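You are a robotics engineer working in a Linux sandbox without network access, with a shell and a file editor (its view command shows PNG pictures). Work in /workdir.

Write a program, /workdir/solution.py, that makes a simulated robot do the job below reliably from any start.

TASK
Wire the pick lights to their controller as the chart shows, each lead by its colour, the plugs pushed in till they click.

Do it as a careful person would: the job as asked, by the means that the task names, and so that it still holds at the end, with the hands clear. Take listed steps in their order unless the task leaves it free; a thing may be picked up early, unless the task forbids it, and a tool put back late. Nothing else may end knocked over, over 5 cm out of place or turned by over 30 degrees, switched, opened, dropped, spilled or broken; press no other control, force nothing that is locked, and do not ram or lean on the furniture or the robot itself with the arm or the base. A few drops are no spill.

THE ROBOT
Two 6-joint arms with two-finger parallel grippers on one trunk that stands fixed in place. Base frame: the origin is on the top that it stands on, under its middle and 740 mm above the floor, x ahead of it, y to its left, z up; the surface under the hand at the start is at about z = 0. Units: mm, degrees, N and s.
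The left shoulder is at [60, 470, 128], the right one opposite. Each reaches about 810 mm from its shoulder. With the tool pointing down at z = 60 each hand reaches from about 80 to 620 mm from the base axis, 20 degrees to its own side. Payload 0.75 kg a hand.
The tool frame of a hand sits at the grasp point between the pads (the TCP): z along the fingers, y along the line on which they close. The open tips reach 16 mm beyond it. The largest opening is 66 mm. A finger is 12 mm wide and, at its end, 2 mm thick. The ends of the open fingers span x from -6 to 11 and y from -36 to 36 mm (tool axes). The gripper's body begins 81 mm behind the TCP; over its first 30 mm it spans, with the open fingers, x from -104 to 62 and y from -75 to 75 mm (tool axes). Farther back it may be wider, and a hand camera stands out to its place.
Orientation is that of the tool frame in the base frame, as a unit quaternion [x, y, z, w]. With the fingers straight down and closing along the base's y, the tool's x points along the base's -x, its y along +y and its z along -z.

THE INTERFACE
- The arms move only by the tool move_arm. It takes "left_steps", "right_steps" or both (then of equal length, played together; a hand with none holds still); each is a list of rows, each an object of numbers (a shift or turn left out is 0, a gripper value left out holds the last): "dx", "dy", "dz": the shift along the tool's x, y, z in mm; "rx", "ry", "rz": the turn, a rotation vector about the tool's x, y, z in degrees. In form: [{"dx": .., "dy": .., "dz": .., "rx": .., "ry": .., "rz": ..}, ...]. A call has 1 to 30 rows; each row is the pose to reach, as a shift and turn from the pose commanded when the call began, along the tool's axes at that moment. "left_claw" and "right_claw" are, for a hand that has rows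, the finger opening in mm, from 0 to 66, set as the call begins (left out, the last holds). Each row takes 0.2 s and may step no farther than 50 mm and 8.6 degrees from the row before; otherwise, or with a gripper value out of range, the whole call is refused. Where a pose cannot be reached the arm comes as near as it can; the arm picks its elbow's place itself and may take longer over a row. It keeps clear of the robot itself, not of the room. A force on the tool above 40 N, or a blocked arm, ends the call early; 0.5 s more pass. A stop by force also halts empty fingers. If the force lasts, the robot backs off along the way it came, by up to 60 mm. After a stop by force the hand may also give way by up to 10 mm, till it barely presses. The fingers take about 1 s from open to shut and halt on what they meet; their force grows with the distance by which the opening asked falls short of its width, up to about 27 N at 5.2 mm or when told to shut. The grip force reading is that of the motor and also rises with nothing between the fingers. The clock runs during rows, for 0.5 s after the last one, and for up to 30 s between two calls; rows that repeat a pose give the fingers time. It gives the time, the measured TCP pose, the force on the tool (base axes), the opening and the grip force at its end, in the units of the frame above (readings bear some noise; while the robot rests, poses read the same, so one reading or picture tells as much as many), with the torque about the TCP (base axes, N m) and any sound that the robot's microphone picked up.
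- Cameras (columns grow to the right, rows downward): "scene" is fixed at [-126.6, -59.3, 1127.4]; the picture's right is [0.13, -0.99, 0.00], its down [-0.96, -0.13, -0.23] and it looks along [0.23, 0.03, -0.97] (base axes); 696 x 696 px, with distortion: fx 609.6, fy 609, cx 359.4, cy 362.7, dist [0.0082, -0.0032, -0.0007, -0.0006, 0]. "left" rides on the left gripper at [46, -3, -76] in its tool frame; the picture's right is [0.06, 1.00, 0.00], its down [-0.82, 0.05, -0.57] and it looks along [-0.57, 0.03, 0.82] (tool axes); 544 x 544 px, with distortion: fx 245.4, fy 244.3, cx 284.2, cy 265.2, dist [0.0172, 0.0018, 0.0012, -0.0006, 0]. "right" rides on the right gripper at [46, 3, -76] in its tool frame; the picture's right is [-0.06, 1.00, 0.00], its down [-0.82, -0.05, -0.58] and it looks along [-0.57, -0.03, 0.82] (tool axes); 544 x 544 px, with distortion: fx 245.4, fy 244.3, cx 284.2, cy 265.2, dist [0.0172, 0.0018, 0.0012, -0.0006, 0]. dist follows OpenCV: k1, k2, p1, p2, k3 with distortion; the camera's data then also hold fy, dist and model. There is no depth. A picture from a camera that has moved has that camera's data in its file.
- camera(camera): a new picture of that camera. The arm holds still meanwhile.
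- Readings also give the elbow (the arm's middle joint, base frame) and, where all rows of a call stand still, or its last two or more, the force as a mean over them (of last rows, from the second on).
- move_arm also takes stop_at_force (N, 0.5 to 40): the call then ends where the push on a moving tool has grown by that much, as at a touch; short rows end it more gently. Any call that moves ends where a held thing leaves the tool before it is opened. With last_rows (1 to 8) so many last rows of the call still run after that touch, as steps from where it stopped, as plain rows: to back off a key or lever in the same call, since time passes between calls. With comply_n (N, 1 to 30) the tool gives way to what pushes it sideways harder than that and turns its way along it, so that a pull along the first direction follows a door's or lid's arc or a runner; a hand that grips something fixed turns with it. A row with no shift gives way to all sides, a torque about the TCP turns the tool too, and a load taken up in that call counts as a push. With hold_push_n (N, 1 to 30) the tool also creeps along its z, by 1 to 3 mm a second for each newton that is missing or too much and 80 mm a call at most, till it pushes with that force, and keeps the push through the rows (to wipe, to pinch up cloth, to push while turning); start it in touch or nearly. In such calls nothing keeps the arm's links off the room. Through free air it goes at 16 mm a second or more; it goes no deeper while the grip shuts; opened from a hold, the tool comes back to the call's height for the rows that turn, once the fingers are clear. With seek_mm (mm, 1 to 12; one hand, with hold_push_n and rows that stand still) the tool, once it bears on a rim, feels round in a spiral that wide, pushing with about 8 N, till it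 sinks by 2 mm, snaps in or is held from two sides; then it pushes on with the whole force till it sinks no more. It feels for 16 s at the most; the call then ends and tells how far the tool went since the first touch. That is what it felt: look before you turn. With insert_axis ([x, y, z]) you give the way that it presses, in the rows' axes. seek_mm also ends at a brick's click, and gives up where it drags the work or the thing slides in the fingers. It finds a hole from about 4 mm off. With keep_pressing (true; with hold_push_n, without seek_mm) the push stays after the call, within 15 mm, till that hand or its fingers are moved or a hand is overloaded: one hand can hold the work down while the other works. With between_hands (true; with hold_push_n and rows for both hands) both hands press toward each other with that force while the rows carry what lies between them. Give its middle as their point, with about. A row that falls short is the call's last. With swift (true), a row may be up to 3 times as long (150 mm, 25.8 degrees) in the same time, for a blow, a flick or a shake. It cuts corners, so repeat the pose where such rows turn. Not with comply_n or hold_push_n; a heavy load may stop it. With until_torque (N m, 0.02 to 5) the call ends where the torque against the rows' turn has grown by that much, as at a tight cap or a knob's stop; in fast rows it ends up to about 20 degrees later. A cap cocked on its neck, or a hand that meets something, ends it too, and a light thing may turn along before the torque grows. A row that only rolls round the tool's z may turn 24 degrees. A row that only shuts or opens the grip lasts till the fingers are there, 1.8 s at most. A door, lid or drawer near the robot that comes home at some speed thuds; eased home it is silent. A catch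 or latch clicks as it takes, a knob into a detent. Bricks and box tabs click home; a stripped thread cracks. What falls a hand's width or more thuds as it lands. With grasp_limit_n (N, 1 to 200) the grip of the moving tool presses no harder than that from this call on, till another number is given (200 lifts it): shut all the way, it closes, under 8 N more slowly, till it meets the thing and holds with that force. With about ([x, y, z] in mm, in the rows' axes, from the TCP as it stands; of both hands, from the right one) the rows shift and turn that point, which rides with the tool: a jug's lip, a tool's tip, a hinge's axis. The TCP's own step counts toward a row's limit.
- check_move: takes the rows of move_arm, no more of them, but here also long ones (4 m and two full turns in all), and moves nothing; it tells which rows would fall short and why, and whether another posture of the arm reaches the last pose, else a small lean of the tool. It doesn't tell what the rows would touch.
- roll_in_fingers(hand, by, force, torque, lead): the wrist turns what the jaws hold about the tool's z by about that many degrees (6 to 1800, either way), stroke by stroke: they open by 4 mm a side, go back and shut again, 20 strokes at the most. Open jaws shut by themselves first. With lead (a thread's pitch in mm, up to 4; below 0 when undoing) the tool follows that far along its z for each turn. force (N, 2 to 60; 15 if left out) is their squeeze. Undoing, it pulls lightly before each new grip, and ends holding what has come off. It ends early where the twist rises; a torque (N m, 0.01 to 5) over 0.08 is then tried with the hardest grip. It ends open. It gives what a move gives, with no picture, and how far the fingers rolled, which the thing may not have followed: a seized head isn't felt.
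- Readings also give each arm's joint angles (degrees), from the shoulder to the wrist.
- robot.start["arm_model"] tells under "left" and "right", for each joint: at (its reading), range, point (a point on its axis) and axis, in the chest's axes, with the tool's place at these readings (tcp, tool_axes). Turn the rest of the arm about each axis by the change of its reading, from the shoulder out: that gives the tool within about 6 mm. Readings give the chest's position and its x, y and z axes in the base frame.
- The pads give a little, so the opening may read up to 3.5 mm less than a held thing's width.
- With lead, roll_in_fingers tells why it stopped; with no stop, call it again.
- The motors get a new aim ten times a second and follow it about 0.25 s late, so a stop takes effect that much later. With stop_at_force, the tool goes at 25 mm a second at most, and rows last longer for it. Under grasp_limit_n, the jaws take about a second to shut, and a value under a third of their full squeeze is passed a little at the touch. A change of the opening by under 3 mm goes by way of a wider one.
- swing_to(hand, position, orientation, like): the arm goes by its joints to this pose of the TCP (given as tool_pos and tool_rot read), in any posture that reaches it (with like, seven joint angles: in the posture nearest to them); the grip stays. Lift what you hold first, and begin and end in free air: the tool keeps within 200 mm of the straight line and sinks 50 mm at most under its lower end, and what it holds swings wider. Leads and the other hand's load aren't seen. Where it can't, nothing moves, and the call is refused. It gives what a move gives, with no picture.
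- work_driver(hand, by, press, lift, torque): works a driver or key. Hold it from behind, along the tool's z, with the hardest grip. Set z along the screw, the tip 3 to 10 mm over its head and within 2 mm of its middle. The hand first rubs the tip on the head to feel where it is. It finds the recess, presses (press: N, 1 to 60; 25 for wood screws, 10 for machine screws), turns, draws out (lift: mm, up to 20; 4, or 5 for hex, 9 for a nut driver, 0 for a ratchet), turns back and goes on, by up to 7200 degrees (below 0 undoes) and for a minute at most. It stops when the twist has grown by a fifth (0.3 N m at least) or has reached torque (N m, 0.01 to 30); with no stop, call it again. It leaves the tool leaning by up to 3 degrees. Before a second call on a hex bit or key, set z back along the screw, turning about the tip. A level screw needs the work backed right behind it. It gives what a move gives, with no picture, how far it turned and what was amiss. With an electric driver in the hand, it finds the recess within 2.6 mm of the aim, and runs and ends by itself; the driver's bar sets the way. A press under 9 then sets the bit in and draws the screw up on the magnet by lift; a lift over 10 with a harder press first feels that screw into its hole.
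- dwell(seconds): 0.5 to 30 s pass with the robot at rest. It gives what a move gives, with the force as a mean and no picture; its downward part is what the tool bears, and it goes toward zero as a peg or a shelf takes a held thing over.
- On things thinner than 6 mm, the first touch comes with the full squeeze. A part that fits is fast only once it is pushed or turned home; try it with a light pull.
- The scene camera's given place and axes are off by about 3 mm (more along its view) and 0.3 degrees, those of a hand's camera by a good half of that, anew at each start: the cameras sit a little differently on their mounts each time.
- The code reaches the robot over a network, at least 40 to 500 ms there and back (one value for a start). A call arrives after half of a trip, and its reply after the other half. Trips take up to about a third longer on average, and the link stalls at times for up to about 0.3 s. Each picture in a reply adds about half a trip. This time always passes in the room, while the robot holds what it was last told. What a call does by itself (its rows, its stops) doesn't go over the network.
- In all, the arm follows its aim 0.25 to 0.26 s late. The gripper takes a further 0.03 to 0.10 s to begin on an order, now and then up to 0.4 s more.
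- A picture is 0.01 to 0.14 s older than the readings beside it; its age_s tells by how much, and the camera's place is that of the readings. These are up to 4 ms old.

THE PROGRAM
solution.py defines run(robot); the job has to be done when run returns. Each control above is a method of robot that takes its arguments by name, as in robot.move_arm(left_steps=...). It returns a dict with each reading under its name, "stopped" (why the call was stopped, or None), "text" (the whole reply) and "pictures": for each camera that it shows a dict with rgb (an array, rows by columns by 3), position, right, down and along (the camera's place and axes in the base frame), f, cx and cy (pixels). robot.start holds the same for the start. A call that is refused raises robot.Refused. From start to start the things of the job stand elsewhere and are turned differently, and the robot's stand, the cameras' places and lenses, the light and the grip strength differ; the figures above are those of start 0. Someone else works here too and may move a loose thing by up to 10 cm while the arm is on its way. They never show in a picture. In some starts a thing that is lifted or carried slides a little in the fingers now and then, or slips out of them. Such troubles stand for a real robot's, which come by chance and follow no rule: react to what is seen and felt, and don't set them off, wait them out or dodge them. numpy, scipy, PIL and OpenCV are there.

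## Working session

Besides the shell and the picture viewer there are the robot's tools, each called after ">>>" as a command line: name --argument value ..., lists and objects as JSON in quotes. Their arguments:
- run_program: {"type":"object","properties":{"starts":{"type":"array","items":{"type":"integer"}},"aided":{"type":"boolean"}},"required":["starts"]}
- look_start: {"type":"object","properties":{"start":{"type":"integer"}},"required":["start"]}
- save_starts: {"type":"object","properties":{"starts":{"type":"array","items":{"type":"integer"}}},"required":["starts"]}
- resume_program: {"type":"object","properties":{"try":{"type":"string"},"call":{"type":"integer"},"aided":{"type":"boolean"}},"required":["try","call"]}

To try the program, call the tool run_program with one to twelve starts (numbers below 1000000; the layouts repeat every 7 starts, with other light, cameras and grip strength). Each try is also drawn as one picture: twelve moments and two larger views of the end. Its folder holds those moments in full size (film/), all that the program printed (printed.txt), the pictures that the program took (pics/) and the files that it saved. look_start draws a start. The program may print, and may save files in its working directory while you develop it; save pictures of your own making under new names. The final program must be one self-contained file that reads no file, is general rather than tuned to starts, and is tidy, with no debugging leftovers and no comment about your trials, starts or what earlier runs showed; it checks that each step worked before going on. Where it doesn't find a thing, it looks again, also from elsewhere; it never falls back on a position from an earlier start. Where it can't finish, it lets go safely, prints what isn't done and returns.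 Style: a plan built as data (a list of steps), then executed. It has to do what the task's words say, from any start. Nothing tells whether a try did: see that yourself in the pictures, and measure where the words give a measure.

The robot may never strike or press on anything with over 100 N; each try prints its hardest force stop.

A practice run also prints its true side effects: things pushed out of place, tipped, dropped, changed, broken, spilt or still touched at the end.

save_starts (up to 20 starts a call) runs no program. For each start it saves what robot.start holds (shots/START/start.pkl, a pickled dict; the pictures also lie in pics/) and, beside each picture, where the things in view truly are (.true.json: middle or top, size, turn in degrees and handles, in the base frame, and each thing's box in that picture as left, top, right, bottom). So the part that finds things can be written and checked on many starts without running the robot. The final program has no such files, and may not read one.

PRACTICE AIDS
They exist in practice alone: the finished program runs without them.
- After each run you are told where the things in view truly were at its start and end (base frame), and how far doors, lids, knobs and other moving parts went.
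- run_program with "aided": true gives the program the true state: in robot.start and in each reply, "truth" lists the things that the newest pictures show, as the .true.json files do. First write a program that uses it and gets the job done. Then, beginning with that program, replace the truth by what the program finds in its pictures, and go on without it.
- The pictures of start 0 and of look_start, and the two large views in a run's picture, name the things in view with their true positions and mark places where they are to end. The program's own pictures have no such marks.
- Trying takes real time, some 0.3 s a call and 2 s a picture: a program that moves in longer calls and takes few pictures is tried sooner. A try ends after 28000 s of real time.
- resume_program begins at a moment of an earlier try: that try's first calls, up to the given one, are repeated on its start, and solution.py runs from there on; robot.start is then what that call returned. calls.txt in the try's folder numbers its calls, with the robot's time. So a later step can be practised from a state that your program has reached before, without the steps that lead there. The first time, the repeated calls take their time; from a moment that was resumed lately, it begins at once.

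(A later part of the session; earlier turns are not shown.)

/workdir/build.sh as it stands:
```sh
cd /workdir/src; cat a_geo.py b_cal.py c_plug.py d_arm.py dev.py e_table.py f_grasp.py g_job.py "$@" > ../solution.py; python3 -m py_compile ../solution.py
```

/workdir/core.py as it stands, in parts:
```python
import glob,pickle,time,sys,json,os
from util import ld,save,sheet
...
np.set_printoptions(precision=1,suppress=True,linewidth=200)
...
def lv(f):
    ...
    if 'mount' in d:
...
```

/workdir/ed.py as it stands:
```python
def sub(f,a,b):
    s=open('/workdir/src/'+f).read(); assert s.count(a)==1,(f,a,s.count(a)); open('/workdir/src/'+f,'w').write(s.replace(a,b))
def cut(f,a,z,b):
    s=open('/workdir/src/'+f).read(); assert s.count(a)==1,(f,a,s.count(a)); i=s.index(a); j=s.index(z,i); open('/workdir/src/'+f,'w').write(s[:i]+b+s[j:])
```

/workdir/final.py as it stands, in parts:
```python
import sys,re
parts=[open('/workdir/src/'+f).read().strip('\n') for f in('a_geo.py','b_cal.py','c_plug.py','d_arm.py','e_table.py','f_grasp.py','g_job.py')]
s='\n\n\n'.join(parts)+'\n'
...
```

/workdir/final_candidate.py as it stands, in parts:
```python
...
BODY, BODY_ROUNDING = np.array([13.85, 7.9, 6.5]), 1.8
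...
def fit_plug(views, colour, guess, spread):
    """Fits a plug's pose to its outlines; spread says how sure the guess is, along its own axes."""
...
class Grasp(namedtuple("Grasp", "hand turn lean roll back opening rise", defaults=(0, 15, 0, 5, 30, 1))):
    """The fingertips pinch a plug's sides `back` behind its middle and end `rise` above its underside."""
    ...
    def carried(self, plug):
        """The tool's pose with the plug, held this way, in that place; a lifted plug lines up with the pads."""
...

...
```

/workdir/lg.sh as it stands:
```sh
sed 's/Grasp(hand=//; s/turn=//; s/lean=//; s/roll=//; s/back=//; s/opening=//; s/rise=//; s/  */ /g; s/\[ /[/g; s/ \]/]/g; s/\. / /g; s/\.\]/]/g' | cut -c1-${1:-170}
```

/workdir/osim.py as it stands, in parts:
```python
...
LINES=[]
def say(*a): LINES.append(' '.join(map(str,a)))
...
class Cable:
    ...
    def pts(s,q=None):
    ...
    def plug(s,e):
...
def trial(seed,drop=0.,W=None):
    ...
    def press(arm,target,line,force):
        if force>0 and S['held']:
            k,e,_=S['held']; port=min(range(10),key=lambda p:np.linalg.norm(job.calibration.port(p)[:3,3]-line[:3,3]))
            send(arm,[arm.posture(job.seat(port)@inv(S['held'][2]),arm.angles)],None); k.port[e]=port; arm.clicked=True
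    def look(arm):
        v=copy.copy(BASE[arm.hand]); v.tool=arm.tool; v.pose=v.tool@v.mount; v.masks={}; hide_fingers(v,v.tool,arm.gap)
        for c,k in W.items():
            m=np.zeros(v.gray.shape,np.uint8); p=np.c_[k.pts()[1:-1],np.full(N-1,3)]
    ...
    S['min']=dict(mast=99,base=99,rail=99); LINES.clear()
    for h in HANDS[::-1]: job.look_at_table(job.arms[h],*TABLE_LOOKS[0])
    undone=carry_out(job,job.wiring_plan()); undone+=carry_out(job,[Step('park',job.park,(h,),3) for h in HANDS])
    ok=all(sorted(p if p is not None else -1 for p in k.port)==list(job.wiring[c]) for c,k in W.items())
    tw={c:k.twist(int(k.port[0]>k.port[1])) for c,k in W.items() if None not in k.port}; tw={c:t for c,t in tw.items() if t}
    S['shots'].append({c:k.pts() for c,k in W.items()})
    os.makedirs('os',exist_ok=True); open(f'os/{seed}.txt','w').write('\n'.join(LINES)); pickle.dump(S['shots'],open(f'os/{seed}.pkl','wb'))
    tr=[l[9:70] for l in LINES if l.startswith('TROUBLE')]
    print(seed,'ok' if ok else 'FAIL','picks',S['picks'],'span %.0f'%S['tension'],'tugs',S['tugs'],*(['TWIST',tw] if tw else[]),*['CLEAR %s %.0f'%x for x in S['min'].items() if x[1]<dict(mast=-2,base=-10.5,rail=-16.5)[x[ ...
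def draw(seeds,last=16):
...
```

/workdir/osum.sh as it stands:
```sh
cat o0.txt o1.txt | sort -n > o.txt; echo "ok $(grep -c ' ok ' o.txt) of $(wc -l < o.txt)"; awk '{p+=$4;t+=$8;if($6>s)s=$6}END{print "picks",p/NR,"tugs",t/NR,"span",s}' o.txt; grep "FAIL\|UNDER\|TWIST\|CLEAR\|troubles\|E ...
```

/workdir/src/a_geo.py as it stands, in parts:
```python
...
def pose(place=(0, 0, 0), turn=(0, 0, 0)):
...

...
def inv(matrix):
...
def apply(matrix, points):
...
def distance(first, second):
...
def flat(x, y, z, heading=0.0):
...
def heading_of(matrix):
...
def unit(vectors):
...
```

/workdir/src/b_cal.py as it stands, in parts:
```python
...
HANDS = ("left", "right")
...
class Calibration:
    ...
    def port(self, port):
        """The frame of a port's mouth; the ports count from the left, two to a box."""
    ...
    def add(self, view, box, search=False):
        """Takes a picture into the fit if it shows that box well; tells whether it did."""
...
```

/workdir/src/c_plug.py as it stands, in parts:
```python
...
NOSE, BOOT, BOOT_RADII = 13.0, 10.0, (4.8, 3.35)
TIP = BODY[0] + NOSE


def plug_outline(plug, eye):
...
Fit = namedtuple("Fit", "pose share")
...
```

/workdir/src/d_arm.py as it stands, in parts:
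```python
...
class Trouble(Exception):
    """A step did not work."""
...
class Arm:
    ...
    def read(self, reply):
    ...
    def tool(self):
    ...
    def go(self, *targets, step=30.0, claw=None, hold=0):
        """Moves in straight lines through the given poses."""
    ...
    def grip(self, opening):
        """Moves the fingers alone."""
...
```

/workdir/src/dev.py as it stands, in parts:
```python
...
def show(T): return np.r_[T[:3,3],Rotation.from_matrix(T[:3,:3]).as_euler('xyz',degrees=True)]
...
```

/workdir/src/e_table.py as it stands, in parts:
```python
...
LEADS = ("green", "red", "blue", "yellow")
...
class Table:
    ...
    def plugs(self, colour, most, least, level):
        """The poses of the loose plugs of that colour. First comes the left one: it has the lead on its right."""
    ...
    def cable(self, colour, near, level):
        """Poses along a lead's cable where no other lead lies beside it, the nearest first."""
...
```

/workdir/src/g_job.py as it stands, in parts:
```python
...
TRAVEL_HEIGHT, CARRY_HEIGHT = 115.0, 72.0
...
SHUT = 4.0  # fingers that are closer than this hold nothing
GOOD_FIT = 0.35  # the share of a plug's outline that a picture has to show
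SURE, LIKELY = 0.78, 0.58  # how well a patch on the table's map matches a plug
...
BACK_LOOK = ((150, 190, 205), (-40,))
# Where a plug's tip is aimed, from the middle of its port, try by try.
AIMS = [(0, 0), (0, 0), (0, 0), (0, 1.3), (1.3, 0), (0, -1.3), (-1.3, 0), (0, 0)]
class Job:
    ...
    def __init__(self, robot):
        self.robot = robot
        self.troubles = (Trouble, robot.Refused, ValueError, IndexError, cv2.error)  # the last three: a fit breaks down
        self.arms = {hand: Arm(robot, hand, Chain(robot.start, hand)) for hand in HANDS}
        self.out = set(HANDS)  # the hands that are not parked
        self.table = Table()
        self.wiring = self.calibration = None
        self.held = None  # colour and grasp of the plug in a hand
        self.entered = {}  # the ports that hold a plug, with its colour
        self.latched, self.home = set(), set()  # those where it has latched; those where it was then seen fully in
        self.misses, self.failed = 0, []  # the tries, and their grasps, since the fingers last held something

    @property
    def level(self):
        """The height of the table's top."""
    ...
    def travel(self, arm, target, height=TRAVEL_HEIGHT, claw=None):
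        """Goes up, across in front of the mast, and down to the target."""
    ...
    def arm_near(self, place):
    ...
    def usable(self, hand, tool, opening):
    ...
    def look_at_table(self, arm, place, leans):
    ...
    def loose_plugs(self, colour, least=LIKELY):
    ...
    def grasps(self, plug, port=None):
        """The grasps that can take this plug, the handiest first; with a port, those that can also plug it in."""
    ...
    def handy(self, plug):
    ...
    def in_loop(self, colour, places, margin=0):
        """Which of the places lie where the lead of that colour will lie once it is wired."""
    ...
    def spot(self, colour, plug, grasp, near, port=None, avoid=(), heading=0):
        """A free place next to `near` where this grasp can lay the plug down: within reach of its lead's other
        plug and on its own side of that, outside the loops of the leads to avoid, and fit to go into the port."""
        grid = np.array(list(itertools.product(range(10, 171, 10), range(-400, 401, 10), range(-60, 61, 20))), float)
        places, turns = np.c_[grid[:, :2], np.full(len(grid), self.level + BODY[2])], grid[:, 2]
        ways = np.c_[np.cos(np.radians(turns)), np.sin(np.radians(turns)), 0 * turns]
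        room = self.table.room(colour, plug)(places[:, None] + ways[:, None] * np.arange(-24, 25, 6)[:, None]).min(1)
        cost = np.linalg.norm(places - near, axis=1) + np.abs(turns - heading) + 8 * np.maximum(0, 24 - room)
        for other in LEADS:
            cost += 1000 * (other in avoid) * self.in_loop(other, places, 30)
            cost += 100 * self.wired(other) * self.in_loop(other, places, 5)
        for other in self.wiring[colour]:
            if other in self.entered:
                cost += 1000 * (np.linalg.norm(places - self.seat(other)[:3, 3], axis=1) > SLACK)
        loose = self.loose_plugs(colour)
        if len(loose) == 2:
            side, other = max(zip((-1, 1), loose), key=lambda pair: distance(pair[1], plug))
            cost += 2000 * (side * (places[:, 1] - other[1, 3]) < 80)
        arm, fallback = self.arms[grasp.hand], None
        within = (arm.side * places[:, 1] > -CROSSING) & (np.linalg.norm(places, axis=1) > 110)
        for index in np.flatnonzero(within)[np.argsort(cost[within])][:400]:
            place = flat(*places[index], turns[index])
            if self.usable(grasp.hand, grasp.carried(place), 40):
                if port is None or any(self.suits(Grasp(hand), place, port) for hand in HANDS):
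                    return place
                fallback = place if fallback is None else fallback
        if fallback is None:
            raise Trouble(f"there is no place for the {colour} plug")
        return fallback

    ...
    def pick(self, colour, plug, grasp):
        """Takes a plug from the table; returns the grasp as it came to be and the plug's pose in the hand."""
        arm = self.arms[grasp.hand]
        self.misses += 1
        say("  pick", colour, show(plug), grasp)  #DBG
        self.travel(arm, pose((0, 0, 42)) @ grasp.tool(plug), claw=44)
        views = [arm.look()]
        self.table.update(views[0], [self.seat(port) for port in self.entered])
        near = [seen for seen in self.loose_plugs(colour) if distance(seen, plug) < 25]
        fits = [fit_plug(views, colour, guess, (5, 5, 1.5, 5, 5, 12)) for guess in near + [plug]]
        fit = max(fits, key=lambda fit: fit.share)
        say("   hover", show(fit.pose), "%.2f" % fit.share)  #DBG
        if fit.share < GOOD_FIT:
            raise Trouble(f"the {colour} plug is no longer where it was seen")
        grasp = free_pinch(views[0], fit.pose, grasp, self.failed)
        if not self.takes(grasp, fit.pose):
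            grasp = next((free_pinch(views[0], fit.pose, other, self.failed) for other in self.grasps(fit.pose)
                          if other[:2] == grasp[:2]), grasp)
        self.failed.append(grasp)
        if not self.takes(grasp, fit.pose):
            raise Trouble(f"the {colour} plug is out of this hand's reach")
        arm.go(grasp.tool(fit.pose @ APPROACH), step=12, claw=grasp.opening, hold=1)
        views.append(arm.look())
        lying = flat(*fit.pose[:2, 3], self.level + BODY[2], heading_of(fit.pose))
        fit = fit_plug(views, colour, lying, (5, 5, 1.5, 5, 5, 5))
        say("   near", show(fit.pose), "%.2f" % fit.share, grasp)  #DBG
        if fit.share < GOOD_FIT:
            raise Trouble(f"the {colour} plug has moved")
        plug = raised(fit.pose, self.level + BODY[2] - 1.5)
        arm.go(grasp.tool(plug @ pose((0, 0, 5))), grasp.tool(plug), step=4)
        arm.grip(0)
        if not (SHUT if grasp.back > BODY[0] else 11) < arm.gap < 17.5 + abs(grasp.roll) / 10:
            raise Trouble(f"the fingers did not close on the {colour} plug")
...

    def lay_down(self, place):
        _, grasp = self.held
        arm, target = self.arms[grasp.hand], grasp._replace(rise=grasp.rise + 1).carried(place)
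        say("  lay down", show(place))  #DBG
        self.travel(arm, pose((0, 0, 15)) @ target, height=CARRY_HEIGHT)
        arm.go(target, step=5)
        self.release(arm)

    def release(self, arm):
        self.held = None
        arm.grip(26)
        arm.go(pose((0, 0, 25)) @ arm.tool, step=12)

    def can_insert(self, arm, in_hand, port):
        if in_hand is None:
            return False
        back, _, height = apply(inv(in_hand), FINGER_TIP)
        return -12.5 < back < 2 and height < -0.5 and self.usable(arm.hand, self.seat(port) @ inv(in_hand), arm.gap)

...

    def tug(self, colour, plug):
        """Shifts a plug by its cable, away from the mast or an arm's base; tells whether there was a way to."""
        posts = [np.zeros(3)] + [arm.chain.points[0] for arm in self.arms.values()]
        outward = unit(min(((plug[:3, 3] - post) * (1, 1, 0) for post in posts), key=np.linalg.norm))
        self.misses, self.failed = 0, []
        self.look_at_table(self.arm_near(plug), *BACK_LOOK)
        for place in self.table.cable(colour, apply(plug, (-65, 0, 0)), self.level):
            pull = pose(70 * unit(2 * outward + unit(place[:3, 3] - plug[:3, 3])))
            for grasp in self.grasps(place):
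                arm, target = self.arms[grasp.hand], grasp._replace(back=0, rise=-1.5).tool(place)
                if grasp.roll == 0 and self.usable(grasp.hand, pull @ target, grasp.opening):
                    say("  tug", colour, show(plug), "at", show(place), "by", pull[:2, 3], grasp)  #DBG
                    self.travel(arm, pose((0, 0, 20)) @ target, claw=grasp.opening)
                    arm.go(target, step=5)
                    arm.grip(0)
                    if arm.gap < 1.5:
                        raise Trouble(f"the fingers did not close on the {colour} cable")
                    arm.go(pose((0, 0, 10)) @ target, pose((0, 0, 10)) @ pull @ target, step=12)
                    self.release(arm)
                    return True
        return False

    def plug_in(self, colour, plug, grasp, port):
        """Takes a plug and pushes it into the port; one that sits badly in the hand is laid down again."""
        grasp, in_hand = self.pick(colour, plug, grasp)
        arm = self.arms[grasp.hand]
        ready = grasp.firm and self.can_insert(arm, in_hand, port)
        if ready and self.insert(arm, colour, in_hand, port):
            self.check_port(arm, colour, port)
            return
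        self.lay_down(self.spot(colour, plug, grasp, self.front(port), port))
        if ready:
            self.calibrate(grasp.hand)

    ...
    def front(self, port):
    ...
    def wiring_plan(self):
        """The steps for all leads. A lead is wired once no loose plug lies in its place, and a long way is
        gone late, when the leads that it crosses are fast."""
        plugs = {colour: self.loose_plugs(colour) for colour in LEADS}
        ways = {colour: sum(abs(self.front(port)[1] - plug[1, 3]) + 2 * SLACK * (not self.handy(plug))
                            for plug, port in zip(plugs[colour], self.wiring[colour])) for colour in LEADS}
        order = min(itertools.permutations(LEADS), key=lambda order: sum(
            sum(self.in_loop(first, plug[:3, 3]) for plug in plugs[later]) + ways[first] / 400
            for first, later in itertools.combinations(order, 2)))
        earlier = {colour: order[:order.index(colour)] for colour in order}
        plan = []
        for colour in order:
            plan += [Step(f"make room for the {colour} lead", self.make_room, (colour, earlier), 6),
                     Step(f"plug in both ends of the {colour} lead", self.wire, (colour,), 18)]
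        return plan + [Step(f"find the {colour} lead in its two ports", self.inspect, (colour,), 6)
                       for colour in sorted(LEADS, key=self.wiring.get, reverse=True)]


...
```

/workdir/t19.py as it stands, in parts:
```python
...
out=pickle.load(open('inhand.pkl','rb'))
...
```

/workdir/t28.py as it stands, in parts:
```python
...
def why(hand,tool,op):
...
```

```bash
cd /workdir; pkill -f osim.py; sh osum.sh; for d in runs/032_*; do grep -E '^[0-9]+ [lr] pick ' $d/log.txt | awk '{print $NF}' | awk '$1<14'; done | sort -n | uniq -c | tr '\n' ' '; python3 - <<'E' && echo EDITED
from ed import *
sub('g_job.py','''            cost += 2000 * (side * (places[:, 1] - other[1, 3]) < 80)
''','''            cost += np.interp(side * (places[:, 1] - other[1, 3]), (44, 45, 80), (2000, 50, 0))
''')
cut('g_job.py','''        plugs = {colour: self.loose_plugs(colour) for colour in LEADS}''','''        earlier = {''','''        plugs = {colour: self.loose_plugs(colour) for colour in LEADS}
        goals = {colour: self.front(self.wiring[colour][0])[1] for colour in LEADS}
        ways = {colour: goals[colour] - plugs[colour][0][1, 3] if plugs[colour] else 0 for colour in LEADS}

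        def hindrance(first, later):
            apart = goals[first] - goals[later]
            crossing = apart * (apart - ways[first] + ways[later]) < 0 and abs(ways[first]) > abs(ways[later])
            return (sum(self.in_loop(first, plug[:3, 3]) for plug in plugs[later]) + 3 * crossing
                    + 0.3 * sum(not self.handy(plug) for plug in plugs[first]) + abs(ways[first]) / 2000)

        costs = {pair: hindrance(*pair) for pair in itertools.permutations(LEADS, 2)}
        order = min(itertools.permutations(LEADS), key=lambda o: sum(map(costs.get, itertools.combinations(o, 2))))
''')
cut('g_job.py','''    def tug(self''','''    def plug_in(''','''    def tug(self, colour, plug):
        """Shifts a plug by its cable, away from the mast or an arm's base; tells whether there was a way to."""
        posts = [np.zeros(3)] + [arm.chain.points[0] for arm in self.arms.values()]
        outward = unit(min(((plug[:3, 3] - post) * (1, 1, 0) for post in posts), key=np.linalg.norm))
        self.misses, self.failed = 0, []
        self.look_at_table(self.arm_near(plug), *BACK_LOOK)
        for place in self.table.cable(colour, apply(plug, (-65, 0, 0)), self.level):
            pull = pose(70 * unit(2 * outward + unit(place[:3, 3] - plug[:3, 3])))
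            for grasp in self.grasps(place):
                arm, target = self.arms[grasp.hand], grasp._replace(back=0, rise=1.5).tool(place)
                if (grasp.roll == 0 and all(distance(place, other) > 20 for other in self.tugged)
                        and self.usable(grasp.hand, pull @ target, grasp.opening)):
                    say("  tug", colour, show(plug), "at", show(place), "by", pull[:2, 3], grasp)  #DBG
                    self.tugged.append(place)
                    self.travel(arm, pose((0, 0, 20)) @ target, claw=grasp.opening)
                    arm.go(target, step=5)
                    arm.grip(0)
                    if arm.gap < 1.5:
                        raise Trouble(f"the fingers did not close on the {colour} cable")
                    arm.go(pose((0, 0, 10)) @ target, pose((0, 0, 10)) @ pull @ target, step=12)
                    self.release(arm)
                    self.tugged = []
                    return True
        self.tugged = []
        return False

''')
sub('g_job.py','''since the fingers last held something
''','''since the fingers last held something
        self.tugged = []  # the places where the fingers have just missed a cable
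        self.tipping = 45  # how far, and which way, the last plug that lay on its side was tipped
''')
cut('g_job.py','''    def lay_down(self''','''    def release(''','''    def lay_down(self, place):
        """Lays the held plug on the table; one that was taken lying on its side is tipped over, each way in turn."""
        _, grasp = self.held
        arm, rolls = self.arms[grasp.hand], ()
        if grasp.back < BODY[0] and arm.gap < FLAT:
            self.tipping *= -1
            rolls = (self.tipping, -self.tipping)
        *tipped, upright = (grasp._replace(rise=grasp.rise + 1, roll=roll).tool(place) for roll in (*rolls, 0))
        target = next((tool for tool in tipped if self.usable(grasp.hand, tool, 30)), upright)
        say("  lay down", show(place), "tipped" * (target is not upright), rolls)  #DBG
        self.travel(arm, pose((0, 0, 15)) @ target, height=CARRY_HEIGHT)
        arm.go(target, step=5)
        self.release(arm)

''')
sub('g_job.py','''        if in_hand is None:
            return False''','''        if in_hand is None or arm.gap < FLAT:
            return False''')
sub('g_job.py','''GOOD_FIT =''','''FLAT = 13.3  # they stay wider than this on a plug that lies flat, and not on one that lies on its side
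GOOD_FIT =''')
s=open('osim.py').read()
s=s.replace("k.port[e]=port; arm.clicked=True","""k.port[e]=port; arm.clicked=True
            if None not in k.port:
                for c,o in W.items():
                    if None in o.port and any(cv2.pointPolygonTest(k.pts().astype(np.float32),tuple(map(float,p)),True)>3 for p in o.pts()): S.setdefault('under',set()).add(c+'<'+str(port))""")
s=s.replace("*(['TWIST',tw] if tw else[]),","*(['TWIST',tw] if tw else[]),*(['UNDER',S['under']] if 'under' in S else[]),''.join(l.split()[-2][0] for l in LINES if l.startswith('STEP plug')),")
open('osim.py','w').write(s)
E
cat > t29.py <<'E'
exec(open('t28.py').read().split('for lean,h,op')[0])
for hand in HANDS:
  for roll in (45,-45):
    print(hand,roll)
    for x in (170,140,110,60):
        print('%3d'%x,''.join(why(hand,Grasp(hand,0,15,roll).tool(flat(x,y,6.5,0)),30) for y in range(360,-361,-20)))
E
python3 t29.py
```

```text
ok 68 of 68
picks 12.3971 tugs 0.470588 span 299
52 ok picks 14 span 205 tugs 3
EDITED
[np.False_, np.True_, np.True_] [ 144.2 -334.     0. ]
left 45
170 rrrrrrrrrrrrrrrrrrrrrrrxxxxxxxxxxxxxx
140 .............mmmmmeeeeexxxxxxxxxxxxxx
110 ..........mmmmmmmmmeeexxxxxxxxxxxxxxx
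 60 .........mmmmmmmmmmxxxxxxxxxxxxxxxxxx
left -45
170 bbbbbbrrrrrrrrrrrrrrrrrrrxxxxxxxxxxxx
140 bbbbbbeeeeeeeeeeeeemmmmm.xxxxxxxxxxxx
110 bbbbbbeeeeeeeeeeeemmmmmxxxxxxxxxxxxxx
 60 bbbbbbbeeeeeeeeemmmmmxxxxxxxxxxxxxxxx
right 45
170 xxxxxxxxxxxxrrrrrrrrrrrrrrrrrrrbbbbbb
140 xxxxxxxxxxxx.mmmmmeeeeeeeeeeeeebbbbbb
110 xxxxxxxxxxxxxxmmmmmeeeeeeeeeeeebbbbbb
 60 xxxxxxxxxxxxxxxxmmmmmeeeeeeeeebbbbbbb
right -45
170 xxxxxxxxxxxxxxrrrrrrrrrrrrrrrrrrrrrrr
140 xxxxxxxxxxxxxxeeeeemmmmm.............
110 xxxxxxxxxxxxxxxeeemmmmmmmmm..........
 60 xxxxxxxxxxxxxxxxxxmmmmmmmmmm.........
```

```bash
cd /workdir; (python3 osim.py "range(0,100,2)" > o0.txt 2>&1 &) ; for s in 145 148; do echo == $s; grep -h "STEP plug\|  pick\|lay down\|in port\|TROUBLE\|  near\|in hand\|gap 1[12]\.. *$" runs/028_start$s/log.txt | grep -v "^[0-9]* . \(travel\|insert\|push\|lay\|press\)" | sh lg.sh 110 | awk -v s=$s 'NR>(s==148?36:8)' | head -34; done; grep -n "scramble" runs/028_start14[58]/printed.txt; head -3 runs/028_start145/calls.txt
```

```text
== 145
 in hand [-0.1 0.4 -0.7 0.8 -2.2 0.6] tips [-3.4 -0.4 -4.4] 0.71
STEP plug in both ends of the green lead
 pick green [143 129 5.6 0 0 40] 'left', 0, 15, 0, 5, 30, 1)
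 near [142.4 116.6 18.2 -1.7 -2.6 30.8] 0.51 'left', 0, 15, 0, 5, 26, 5.5)
 in hand [-0.5 0.9 0.6 -0.9 -0.5 -0.3] tips [-3 -0.9 -1] 0.54
 lay down [140 270 5.6 0 0 0]
 pick green [137 273 5.6 0 0 30] 'left', 0, 15, 0, 5, 30, 1)
 near [138.6 273.9 7.8 -3.1 -4.8 31.5] 0.34 'left', 0, 15, 0, 5, 30, 1)
TROUBLE Trouble('the green plug has moved')
 pick green [135.5 271.5 5.6 0 0 30] 'left', 0, 15, 0, 5, 30, 1)
 near [147.7 278 -1 -0.8 12 29.7] 0.38 'left', 0, 15, 0, 5, 23, 1)
368 l pick [143 275 18] err [0 0 0 -0 -0 0] F [-1 3 13] gap 12.2
370 l pick [138 272 47] err [-0.8 -1.7 1.7 -0.2 0 -0.1] F [1 -1 -5] gap 12.1
 in hand [5.4 1.8 -9 -0.3 -3.4 2.3] tips [-10.4 -1.4 6.5] 0.27
 lay down [140 270 5.6 0 0 0]
 pick green [132.5 271.5 5.6 0 0 20] 'left', 0, 15, 0, 5, 30, 1)
TROUBLE Trouble('the green plug is no longer where it was seen')
 pick green [134 273 5.6 0 0 20] 'left', 0, 15, 0, 5, 30, 1)
TROUBLE Trouble('the green plug is no longer where it was seen')
 pick green [134 273 5.6 0 0 20] 'left', 0, 15, 0, 5, 30, 1)
TROUBLE Trouble('the green plug is no longer where it was seen')
 pick green [134 273 5.6 0 0 20] 'left', 0, 15, 0, 5, 30, 1)
 near [133.1 273.5 7.2 -2.8 -3.8 19.1] 0.33 'left', 0, 15, 0, 5, 30, 1)
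TROUBLE Trouble('the green plug has moved')
 pick green [132.5 271.5 5.6 0 0 20] 'left', 0, 15, 0, 5, 30, 1)
TROUBLE Trouble('the green plug is no longer where it was seen')
 pick green [134 273 5.6 0 0 20] 'left', 0, 15, 0, 5, 30, 1)
TROUBLE Trouble('the green plug is no longer where it was seen')
 pick green [134 273 5.6 0 0 20] 'left', 0, 15, 0, 5, 30, 1)
TROUBLE Trouble('the green plug is no longer where it was seen')
 pick green [134 273 5.6 0 0 20] 'left', 0, 15, 0, 5, 30, 1)
TROUBLE Trouble('the green plug is no longer where it was seen')
 pick green [134 273 5.6 0 0 20] 'left', 0, 15, 0, 5, 30, 1)
 near [133.1 272.8 6.6 -2.8 -11.3 22.5] 0.29 'left', 0, 15, 0, 5, 23, 1)
== 148
376 r pick [96 -150 19] err [0 0 0 -0 0 0] F [1 1 3] gap 11.7
377 r pick [90 -149 47] err [0.3 0.8 -0.7 0 0 -0.2] F [0 1 -4] gap 11.7
 in hand [12.7 -1.2 -12.2 -0.2 -9.8 0.8] tips [-15.3 1.4 9.2] 0.39
 lay down [140 100 6.1 0 0 60]
 pick red [131 76.5 6.1 0 0 40] 'left', 0, 15, 0, 5, 30, 1)
 near [139.7 82.3 -0.6 -0.6 1.5 41.2] 0.29 'left', 0, 15, 0, 5, 30, 1)
TROUBLE Trouble('the red plug has moved')
 pick red [132.5 76.5 6.1 0 0 40] 'left', 0, 15, 0, 5, 30, 1)
 near [133.4 77.2 3.6 0.5 1 44.2] 0.30 'left', 0, 15, 0, 5, 23, 1)
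TROUBLE Trouble('the red plug has moved')
 pick red [131 76.5 6.1 0 0 40] 'left', 0, 15, 10, 5, 30, 1)
 near [135.7 81 -0 9 3.9 39.6] 0.34 'left', 0, 15, 10, 1, 23, 1)
TROUBLE Trouble('the red plug has moved')
 pick red [132.5 76.5 6.1 0 0 40] 'left', 0, 15, 10, 5, 30, 1)
 near [136.9 81.2 0.6 4.1 -1.4 38.7] 0.29 'left', 0, 15, 10, 9, 23, 1)
TROUBLE Trouble('the red plug has moved')
 pick red [131 76.5 6.1 0 0 40] 'left', 0, 15, -10, 5, 30, 1)
 near [137.7 78.7 1.8 -8.3 -0 40.6] 0.36 'left', 0, 15, -10, 5, 26, 5.5)
525 l pick [134 79 23] err [0 0 0 -0 0 0] F [-0 0 3] gap 12.0
526 l pick [129 75 51] err [-1.3 -0.1 -1.3 0.4 0 0.1] F [-1 -1 -5] gap 11.9
 in hand [4.2 -2 5.4 0.5 5.5 0.9] tips [-6.2 2.1 -3.8] 0.09
 lay down [140 110 6.1 0 0 0]
 pick red [129.5 106.5 6.1 0 0 20] 'left', 0, 15, 0, 5, 30, 1)
 near [144.3 112.2 -2.6 -1.4 18.3 18] 0.35 'left', 0, 15, 0, 5, 30, 1)
TROUBLE Trouble('the red plug has moved')
 pick red [129.5 106.5 6.1 0 0 20] 'left', 0, 15, 0, 5, 30, 1)
 near [139.3 111.5 -0.3 0.2 -1 22.9] 0.34 'left', 0, 15, 0, 5, 23, 1)
TROUBLE Trouble('the red plug has moved')
 pick red [129.5 106.5 6.1 0 0 20] 'left', 0, 25, 0, 5, 30, 1)
 near [146 113.1 -1.5 -4.2 11.5 19.4] 0.43 'left', 0, 25, 0, 1, 23, 1)
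621 l pick [142 112 18] err [0 0 0 0 -0 -0] F [-2 2 12] gap 11.8
622 l pick [137 110 47] err [-0.7 -1.2 -0.9 0.1 0.3 0.3] F [1 -0 -4] gap 11.7
 in hand [-2.2 -0.7 -4.5 -1.2 7.9 -1.2] tips [0.9 0.7 2.2] 0.36
 lay down [140 110 6.1 0 0 0]
runs/028_start145/printed.txt:3:scramble red [ 126.7 -198.3   31.6   74.1]
runs/028_start145/printed.txt:4:scramble yellow [ 168.4 -259.6   27.7   80.5]
runs/028_start145/printed.txt:5:scramble green [143.5 118.2  44.3  28. ]
runs/028_start148/printed.txt:3:scramble green [195.2  81.6  26.9 -28.9]
runs/028_start148/printed.txt:4:scramble yellow [ 135.3 -183.2   28.3   54.6]
runs/028_start148/printed.txt:5:scramble red [  81.8 -159.8   12.2  -34.6]
1 1.7 s swing_to
2 5.5 s move_arm
3 8.2 s move_arm
```

```bash
cd /workdir; cat > t30.py <<'E'
from core import *
import re
num=lambda s:np.array(s.split(),float)
for run in sys.argv[1:]:
    L=open(f'runs/{run}/log.txt').read().split('\n'); out=[]
    for i,l in enumerate(L):
        m=re.match(r'  pick (\w+) \[(.*?)\]',l)
        if not m: continue
        c=m[1]; p=num(m[2]); vs=[]
        for k in L[i+1:i+14]:
            if k.startswith('   view'): vs.append(int(k.split()[1]))
            if k.startswith(('   near','TROUBLE')): break
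        if not vs: continue
        V=[lv(f'runs/{run}/v{n:03d}.pkl') for n in vs]; r=[]
        for way in (np.eye(4),pose((0,0,1.4),(90,0,0))):
            sp=(5,5,1.5,5,5,12) if way[2,3]==0 else (5,1.5,5,5,12,5)
            f=fit_plug(V[:1],c,flat(*p[:3],p[5])@way,sp)
            g=fit_plug(V,c,flat(*f.pose[:2,3],p[2],heading_of(f.pose))@way,np.minimum(sp,5))
            r.append('%.2f/%.2f z%.0f'%(f.share,g.share,g.pose[2,3]))
        out.append(c[0]+' '+' | '.join(r))
    print(run); print('\n'.join('   '.join(out[i:i+4]) for i in range(0,len(out),4)))
E
python3 t30.py 028_start145 028_start148 028_start147 031_start141 030_start304; grep -n "def heading_of" -A3 src/a_geo.py
```

```text
028_start145
r 0.80/0.71 z6 | 0.54/0.46 z7   y 0.54/0.55 z7 | 0.41/0.40 z10   g 0.75/0.81 z7 | 0.71/0.58 z9   g 0.21/0.50 z18 | 0.29/0.34 z27
g 0.32/0.36 z9 | 0.62/0.58 z11   g 0.38/0.41 z-1 | 0.64/0.53 z9   g 0.30/0.34 z7 | 0.71/0.66 z7   g 0.29/0.29 z5 | 0.77/0.54 z6
g 0.11/0.36 z5 | 0.62/0.75 z6   g 0.32/0.30 z6 | 0.73/0.62 z7   g 0.16/0.38 z4 | 0.55/0.79 z6   g 0.32/0.36 z5 | 0.80/0.73 z6
g 0.36/0.14 z6 | 0.64/0.71 z6   g 0.32/0.30 z5 | 0.54/0.61 z8   g 0.29/0.27 z8 | 0.71/0.59 z7
028_start148
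g 0.80/0.73 z6 | 0.46/0.48 z7   y 0.75/0.67 z6 | 0.61/0.49 z6   r 0.70/0.72 z7 | 0.45/0.43 z10   b 0.79/0.74 z6 | 0.45/0.48 z8
b 0.88/0.68 z6 | 0.54/0.52 z9   g 0.70/0.67 z6 | 0.32/0.41 z7   g 0.84/0.80 z6 | 0.57/0.32 z18   g 0.80/0.79 z7 | 0.54/0.55 z7
r 0.57/0.58 z8 | 0.79/0.68 z8   r 0.36/0.34 z-1 | 0.68/0.59 z7   r 0.39/0.31 z9 | 0.54/0.42 z10   r 0.41/0.37 z1 | 0.73/0.69 z7
r 0.32/0.28 z2 | 0.73/0.66 z8   r 0.52/0.29 z1 | 0.84/0.62 z7   r 0.43/0.36 z-0 | 0.61/0.55 z8   r 0.45/0.36 z-2 | 0.52/0.60 z8
r 0.29/0.46 z-1 | 0.70/0.59 z7   r 0.34/0.31 z1 | 0.46/0.53 z6   r 0.41/0.29 z2 | 0.57/0.62 z8   r 0.45/0.27 z3 | 0.73/0.71 z8
r 0.39/0.29 z2 | 0.54/0.57 z7   r 0.27/0.46 z-2 | 0.80/0.73 z7
028_start147
g 0.80/0.79 z7 | 0.50/0.56 z6   b 0.71/0.67 z7 | 0.52/0.49 z11   r 0.75/0.72 z7 | 0.57/0.34 z7   y 0.71/0.78 z8 | 0.55/0.48 z9
y 0.68/0.54 z10 | 0.46/0.37 z9   g 0.77/0.76 z7 | 0.54/0.51 z8   g 0.57/0.50 z7 | 0.38/0.38 z9   g 0.59/0.74 z7 | 0.45/0.46 z6
g 0.80/0.81 z8 | 0.52/0.58 z10   r 0.18/0.21 z7 | 0.14/0.09 z8   r 0.77/0.71 z9 | 0.32/0.34 z10   r 0.77/0.77 z8 | 0.50/0.50 z8
r 0.84/0.71 z11 | 0.52/0.19 z1   r 0.80/0.63 z11 | 0.52/0.48 z11   r 0.50/0.29 z4 | 0.07/0.14 z-0   r 0.88/0.66 z10 | 0.66/0.51 z13
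r 0.66/0.57 z11 | 0.57/0.58 z12   r 0.73/0.48 z11 | 0.55/0.46 z12   r 0.23/0.74 z10 | 0.14/0.35 z11   r 0.30/0.64 z11 | 0.54/0.45 z12
r 0.43/0.63 z11 | 0.45/0.61 z13   r 0.45/0.46 z20 | 0.39/0.38 z10
031_start141
r 0.80/0.69 z7 | 0.55/0.53 z9   y 0.70/0.69 z6 | 0.39/0.44 z6   y 0.61/0.71 z6 | 0.57/0.49 z20   y 0.84/0.79 z8 | 0.50/0.49 z8
y 0.88/0.77 z7 | 0.48/0.47 z10   b 0.77/0.73 z5 | 0.54/0.47 z5   b 0.77/0.66 z6 | 0.55/0.40 z8   g 0.86/0.86 z7 | 0.48/0.51 z9
g 0.86/0.80 z6 | 0.55/0.51 z8   g 0.84/0.82 z6 | 0.64/0.55 z8   r 0.75/0.65 z7 | 0.45/0.43 z7   r 0.80/0.68 z7 | 0.57/0.46 z8
r 0.62/0.69 z13 | 0.75/0.61 z12   r 0.77/0.76 z7 | 0.59/0.54 z6   r 0.61/0.29 z5 | 0.50/0.47 z9   r 0.39/0.33 z5 | 0.57/0.40 z10
r 0.50/0.54 z0 | 0.54/0.45 z10   r 0.38/0.38 z5 | 0.50/0.56 z7   r 0.55/0.28 z6 | 0.52/0.53 z8   r 0.54/0.66 z1 | 0.48/0.46 z10
r 0.59/0.39 z5 | 0.55/0.52 z12   r 0.32/0.37 z4 | 0.62/0.64 z9   r 0.25/0.28 z3 | 0.71/0.69 z10   r 0.38/0.34 z11 | 0.71/0.71 z10
030_start304
y 0.70/0.66 z6 | 0.50/0.44 z7   y 0.77/0.73 z7 | 0.55/0.43 z8   y 0.77/0.70 z6 | 0.45/0.43 z7   b 0.75/0.70 z6 | 0.55/0.54 z7
g 0.88/0.75 z6 | 0.36/0.50 z5   g 0.84/0.72 z7 | 0.54/0.52 z8   b 0.82/0.78 z6 | 0.57/0.39 z19   r 0.79/0.76 z7 | 0.62/0.46 z8
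r 0.77/0.79 z6 | 0.50/0.44 z11   r 0.88/0.82 z7 | 0.43/0.47 z10   b 0.86/0.68 z6 | 0.50/0.52 z6   b 0.55/0.72 z6 | 0.48/0.48 z6
b 0.71/0.74 z7 | 0.41/0.46 z8
58:def heading_of(matrix):
59-    return np.degrees(np.arctan2(matrix[1, 0], matrix[0, 0]))
60-
61-
```

```bash
cd /workdir; python3 - <<'E' && echo EDITED
from ed import *
s=open('src/c_plug.py').read().rstrip('\n')
s+='''


def fit_lying_plug(views, colour, guess, turn):
    """Fits a plug on the table; one that lies on its side gets the pose that it would have lying flat."""
    fit = fit_plug(views, colour, guess, (5, 5, 1.5, 5, 5, turn))
    if fit.share < 0.6:
        other = fit_plug(views, colour, guess @ ON_SIDE, (5, 1.5, 5, 5, turn, 5))
        if other.share > fit.share + 0.1:
            return Fit(other.pose @ inv(ON_SIDE), other.share)
    return fit


'''
open('src/c_plug.py','w').write(s)
sub('c_plug.py','''TIP = BODY[0] + NOSE
''','''TIP = BODY[0] + NOSE
ON_SIDE = pose((0, 0, BODY[1] - BODY[2]), (90, 0, 0))
''')
sub('g_job.py','''        fits = [fit_plug(views, colour, guess, (5, 5, 1.5, 5, 5, 12)) for guess in near + [plug]]
        fit = max(fits, key=lambda fit: fit.share)
''','''        fit = max((fit_lying_plug(views, colour, guess, 12) for guess in near + [plug]), key=lambda fit: fit.share)
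''')
sub('g_job.py','''fit = fit_plug(views, colour, lying, (5, 5, 1.5, 5, 5, 5))''','''fit = fit_lying_plug(views, colour, lying, 5)''')
cut('g_job.py','''    def lay_down(self''','''    def release(''','''    def lay_down(self, place):
        """Lays the held plug on the table; one that lies on its side is then tipped over, each way in turn."""
        _, grasp = self.held
        arm, target = self.arms[grasp.hand], grasp._replace(rise=grasp.rise + 1).carried(place)
        say("  lay down", show(place))  #DBG
        self.travel(arm, pose((0, 0, 15)) @ target, height=CARRY_HEIGHT)
        arm.go(target, step=5)
        if grasp.back < BODY[0] and SHUT < arm.gap < FLAT:
            self.held, self.tipping = None, -self.tipping
            say("  tip over", self.tipping)  #DBG
            arm.grip(22)
            arm.go(*(grasp._replace(rise=rise).carried(place @ pose((0, self.tipping * aside, 0)))
                     for aside, rise in TIPPING), step=3)
        self.release(arm)

''')
sub('g_job.py','''self.tipping = 45  # how far, and which way, the last plug that lay on its side was tipped''','''self.tipping = 1  # which way the last plug that lay on its side was tipped''')
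sub('g_job.py','''# Where a plug's tip''','''# How far aside and how high the open fingers go to tip a plug over.
TIPPING = [(0, 10), (5, 10), (19, 14)]
# Where a plug's tip''')
E
sh build.sh; for s in 145 148; do grep -B12 -m1 "STEP make room" runs/028_start$s/log.txt | grep "^[0-9]" | cut -c1-60 | tail -2; done; grep -n " 2[0-9][0-9]\.[0-9] s" runs/028_start145/calls.txt | awk 'NR%8==0' | tr '\n' ' '
```

```text
EDITED
238 r travel<travel  [ 135. -175.  205.] err [ 1.1 -1.  -1.1
240 r look_at_table  [ 135. -175.  205.] err [ 1.3 -0.2 -0.3
188 r travel<travel  [ 135. -175.  205.] err [ 0.4  0.4 -2.5
189 r look_at_table  [ 135. -175.  205.] err [ 1.4 -0.9 -0.2
89:89 214.6 s move_arm 97:97 229.0 s camera 105:105 252.0 s camera 113:113 271.6 s move_arm 121:121 286.7 s camera 
```

```bash
cd /workdir; grep " 2[34][0-9]\.[0-9] s" runs/028_start145/calls.txt | tr '\n' ';'; echo; grep " 1[89][0-9]\.[0-9] s" runs/028_start148/calls.txt | tr '\n' ';'
```

```text
98 233.2 s move_arm;99 237.7 s move_arm;100 238.2 s camera;101 240.4 s move_arm;102 240.9 s camera;103 247.6 s move_arm;
95 180.0 s move_arm;96 180.1 s camera;97 183.7 s move_arm;98 187.8 s move_arm;99 187.8 s camera;100 189.4 s move_arm;101 189.5 s camera;102 195.2 s move_arm;103 198.6 s move_arm;104 198.7 s camera;
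```

>>> resume_program --try "028_start145" --call 102

```text
start 145: the program ran to its end; ended at 1051 s after 395 calls; force stops 0; side effects: none; picture: runs/033_start145/film.png
truly, at the start (base frame, mm): red lead middle [79.0, -116.0, 3.0]; red plug middle [181.0, -124.0, 7.0], turned -121.0 degrees; red plug middle [135.0, -201.0, 7.0], turned -121.0 degrees; green lead middle [35.0, 101.0, 3.0]; green plug middle [141.0, 107.0, 7.0], turned -118.0 degrees; green plug middle [99.0, 27.0, 7.0], turned -118.0 degrees; blue lead middle [-28.0, 185.0, 3.0]; blue plug middle [60.0, 237.0, 7.0], turned -85.0 degrees; blue plug middle [67.0, 147.0, 7.0], turned -85.0 degrees; yellow lead middle [7.0, -302.0, 3.0]; yellow plug middle [97.0, -253.0, 7.0], turned -88.0 degrees; yellow plug middle [101.0, -343.0, 7.0], turned -88.0 degrees; wiring chart middle [438.0, -130.0, 131.0], turned -77.0 degrees
truly, at the end (base frame, mm): red lead middle [135.0, 57.0, 17.0]; red plug middle [222.0, 114.0, 34.0], turned -90.0 degrees; red plug middle [222.0, -4.0, 33.0], turned -90.0 degrees; green lead middle [134.0, 226.0, 20.0]; green plug middle [222.0, 166.0, 33.0], turned 90.0 degrees; green plug middle [222.0, 274.0, 34.0], turned 90.0 degrees; blue lead middle [135.0, -116.0, 18.0]; blue plug middle [222.0, -56.0, 33.0], turned -90.0 degrees; blue plug middle [222.0, -174.0, 34.0], turned -90.0 degrees; yellow lead middle [134.0, -279.0, 17.0]; yellow plug middle [222.0, -226.0, 34.0], turned -90.0 degrees; yellow plug middle [222.0, -334.0, 34.0], turned -90.0 degrees; wiring chart middle [438.0, -130.0, 131.0], turned -77.0 degrees
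Trouble at the step 'plug in both ends of the yellow lead': the right hand did not get to [  38. -310.   39.]
All four leads are wired as the chart shows, and every plug has latched.
picks 13 touches 8 shoves 0 troubles 1 pulls 0 views 123
```

>>> resume_program --try "028_start148" --call 101

```text
start 148: the program ran to its end; ended at 1575 s after 856 calls; force stops 0; side effects: none; picture: runs/034_start148/film.png
truly, at the start (base frame, mm): red lead middle [113.0, -224.0, 3.0]; red plug middle [207.0, -185.0, 7.0], turned -94.0 degrees; red plug middle [201.0, -275.0, 7.0], turned -94.0 degrees; green lead middle [66.0, 87.0, 3.0]; green plug middle [168.0, 97.0, 7.0], turned -111.0 degrees; green plug middle [135.0, 13.0, 7.0], turned -111.0 degrees; blue lead middle [69.0, 258.0, 3.0]; blue plug middle [170.0, 275.0, 7.0], turned -107.0 degrees; blue plug middle [143.0, 189.0, 7.0], turned -107.0 degrees; yellow lead middle [16.0, -290.0, 4.0]; yellow plug middle [113.0, -257.0, 7.0], turned -97.0 degrees; yellow plug middle [102.0, -346.0, 7.0], turned -97.0 degrees; wiring chart middle [405.0, 75.0, 131.0], turned -86.0 degrees
truly, at the end (base frame, mm): red lead middle [98.0, 40.0, 14.0]; red plug middle [222.0, -4.0, 34.0], turned 90.0 degrees; red plug middle [133.0, 122.0, 8.0], turned 97.0 degrees; green lead middle [133.0, 221.0, 18.0]; green plug middle [222.0, 274.0, 34.0], turned -90.0 degrees; green plug middle [221.0, 166.0, 34.0], turned -90.0 degrees; blue lead middle [136.0, -110.0, 19.0]; blue plug middle [223.0, -56.0, 34.0], turned -90.0 degrees; blue plug middle [223.0, -174.0, 34.0], turned -90.0 degrees; yellow lead middle [191.0, -247.0, 21.0]; yellow plug middle [222.0, -334.0, 33.0], turned -91.0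 degrees; yellow plug middle [222.0, -226.0, 35.0], turned -90.0 degrees; wiring chart middle [405.0, 75.0, 131.0], turned -86.0 degrees
Trouble at the step 'find the red lead in its two ports': the right hand did not get to [200.  -4.  70.]
Not done: plug in both ends of the red lead.
picks 39 touches 9 shoves 0 troubles 1 pulls 0 views 251
```

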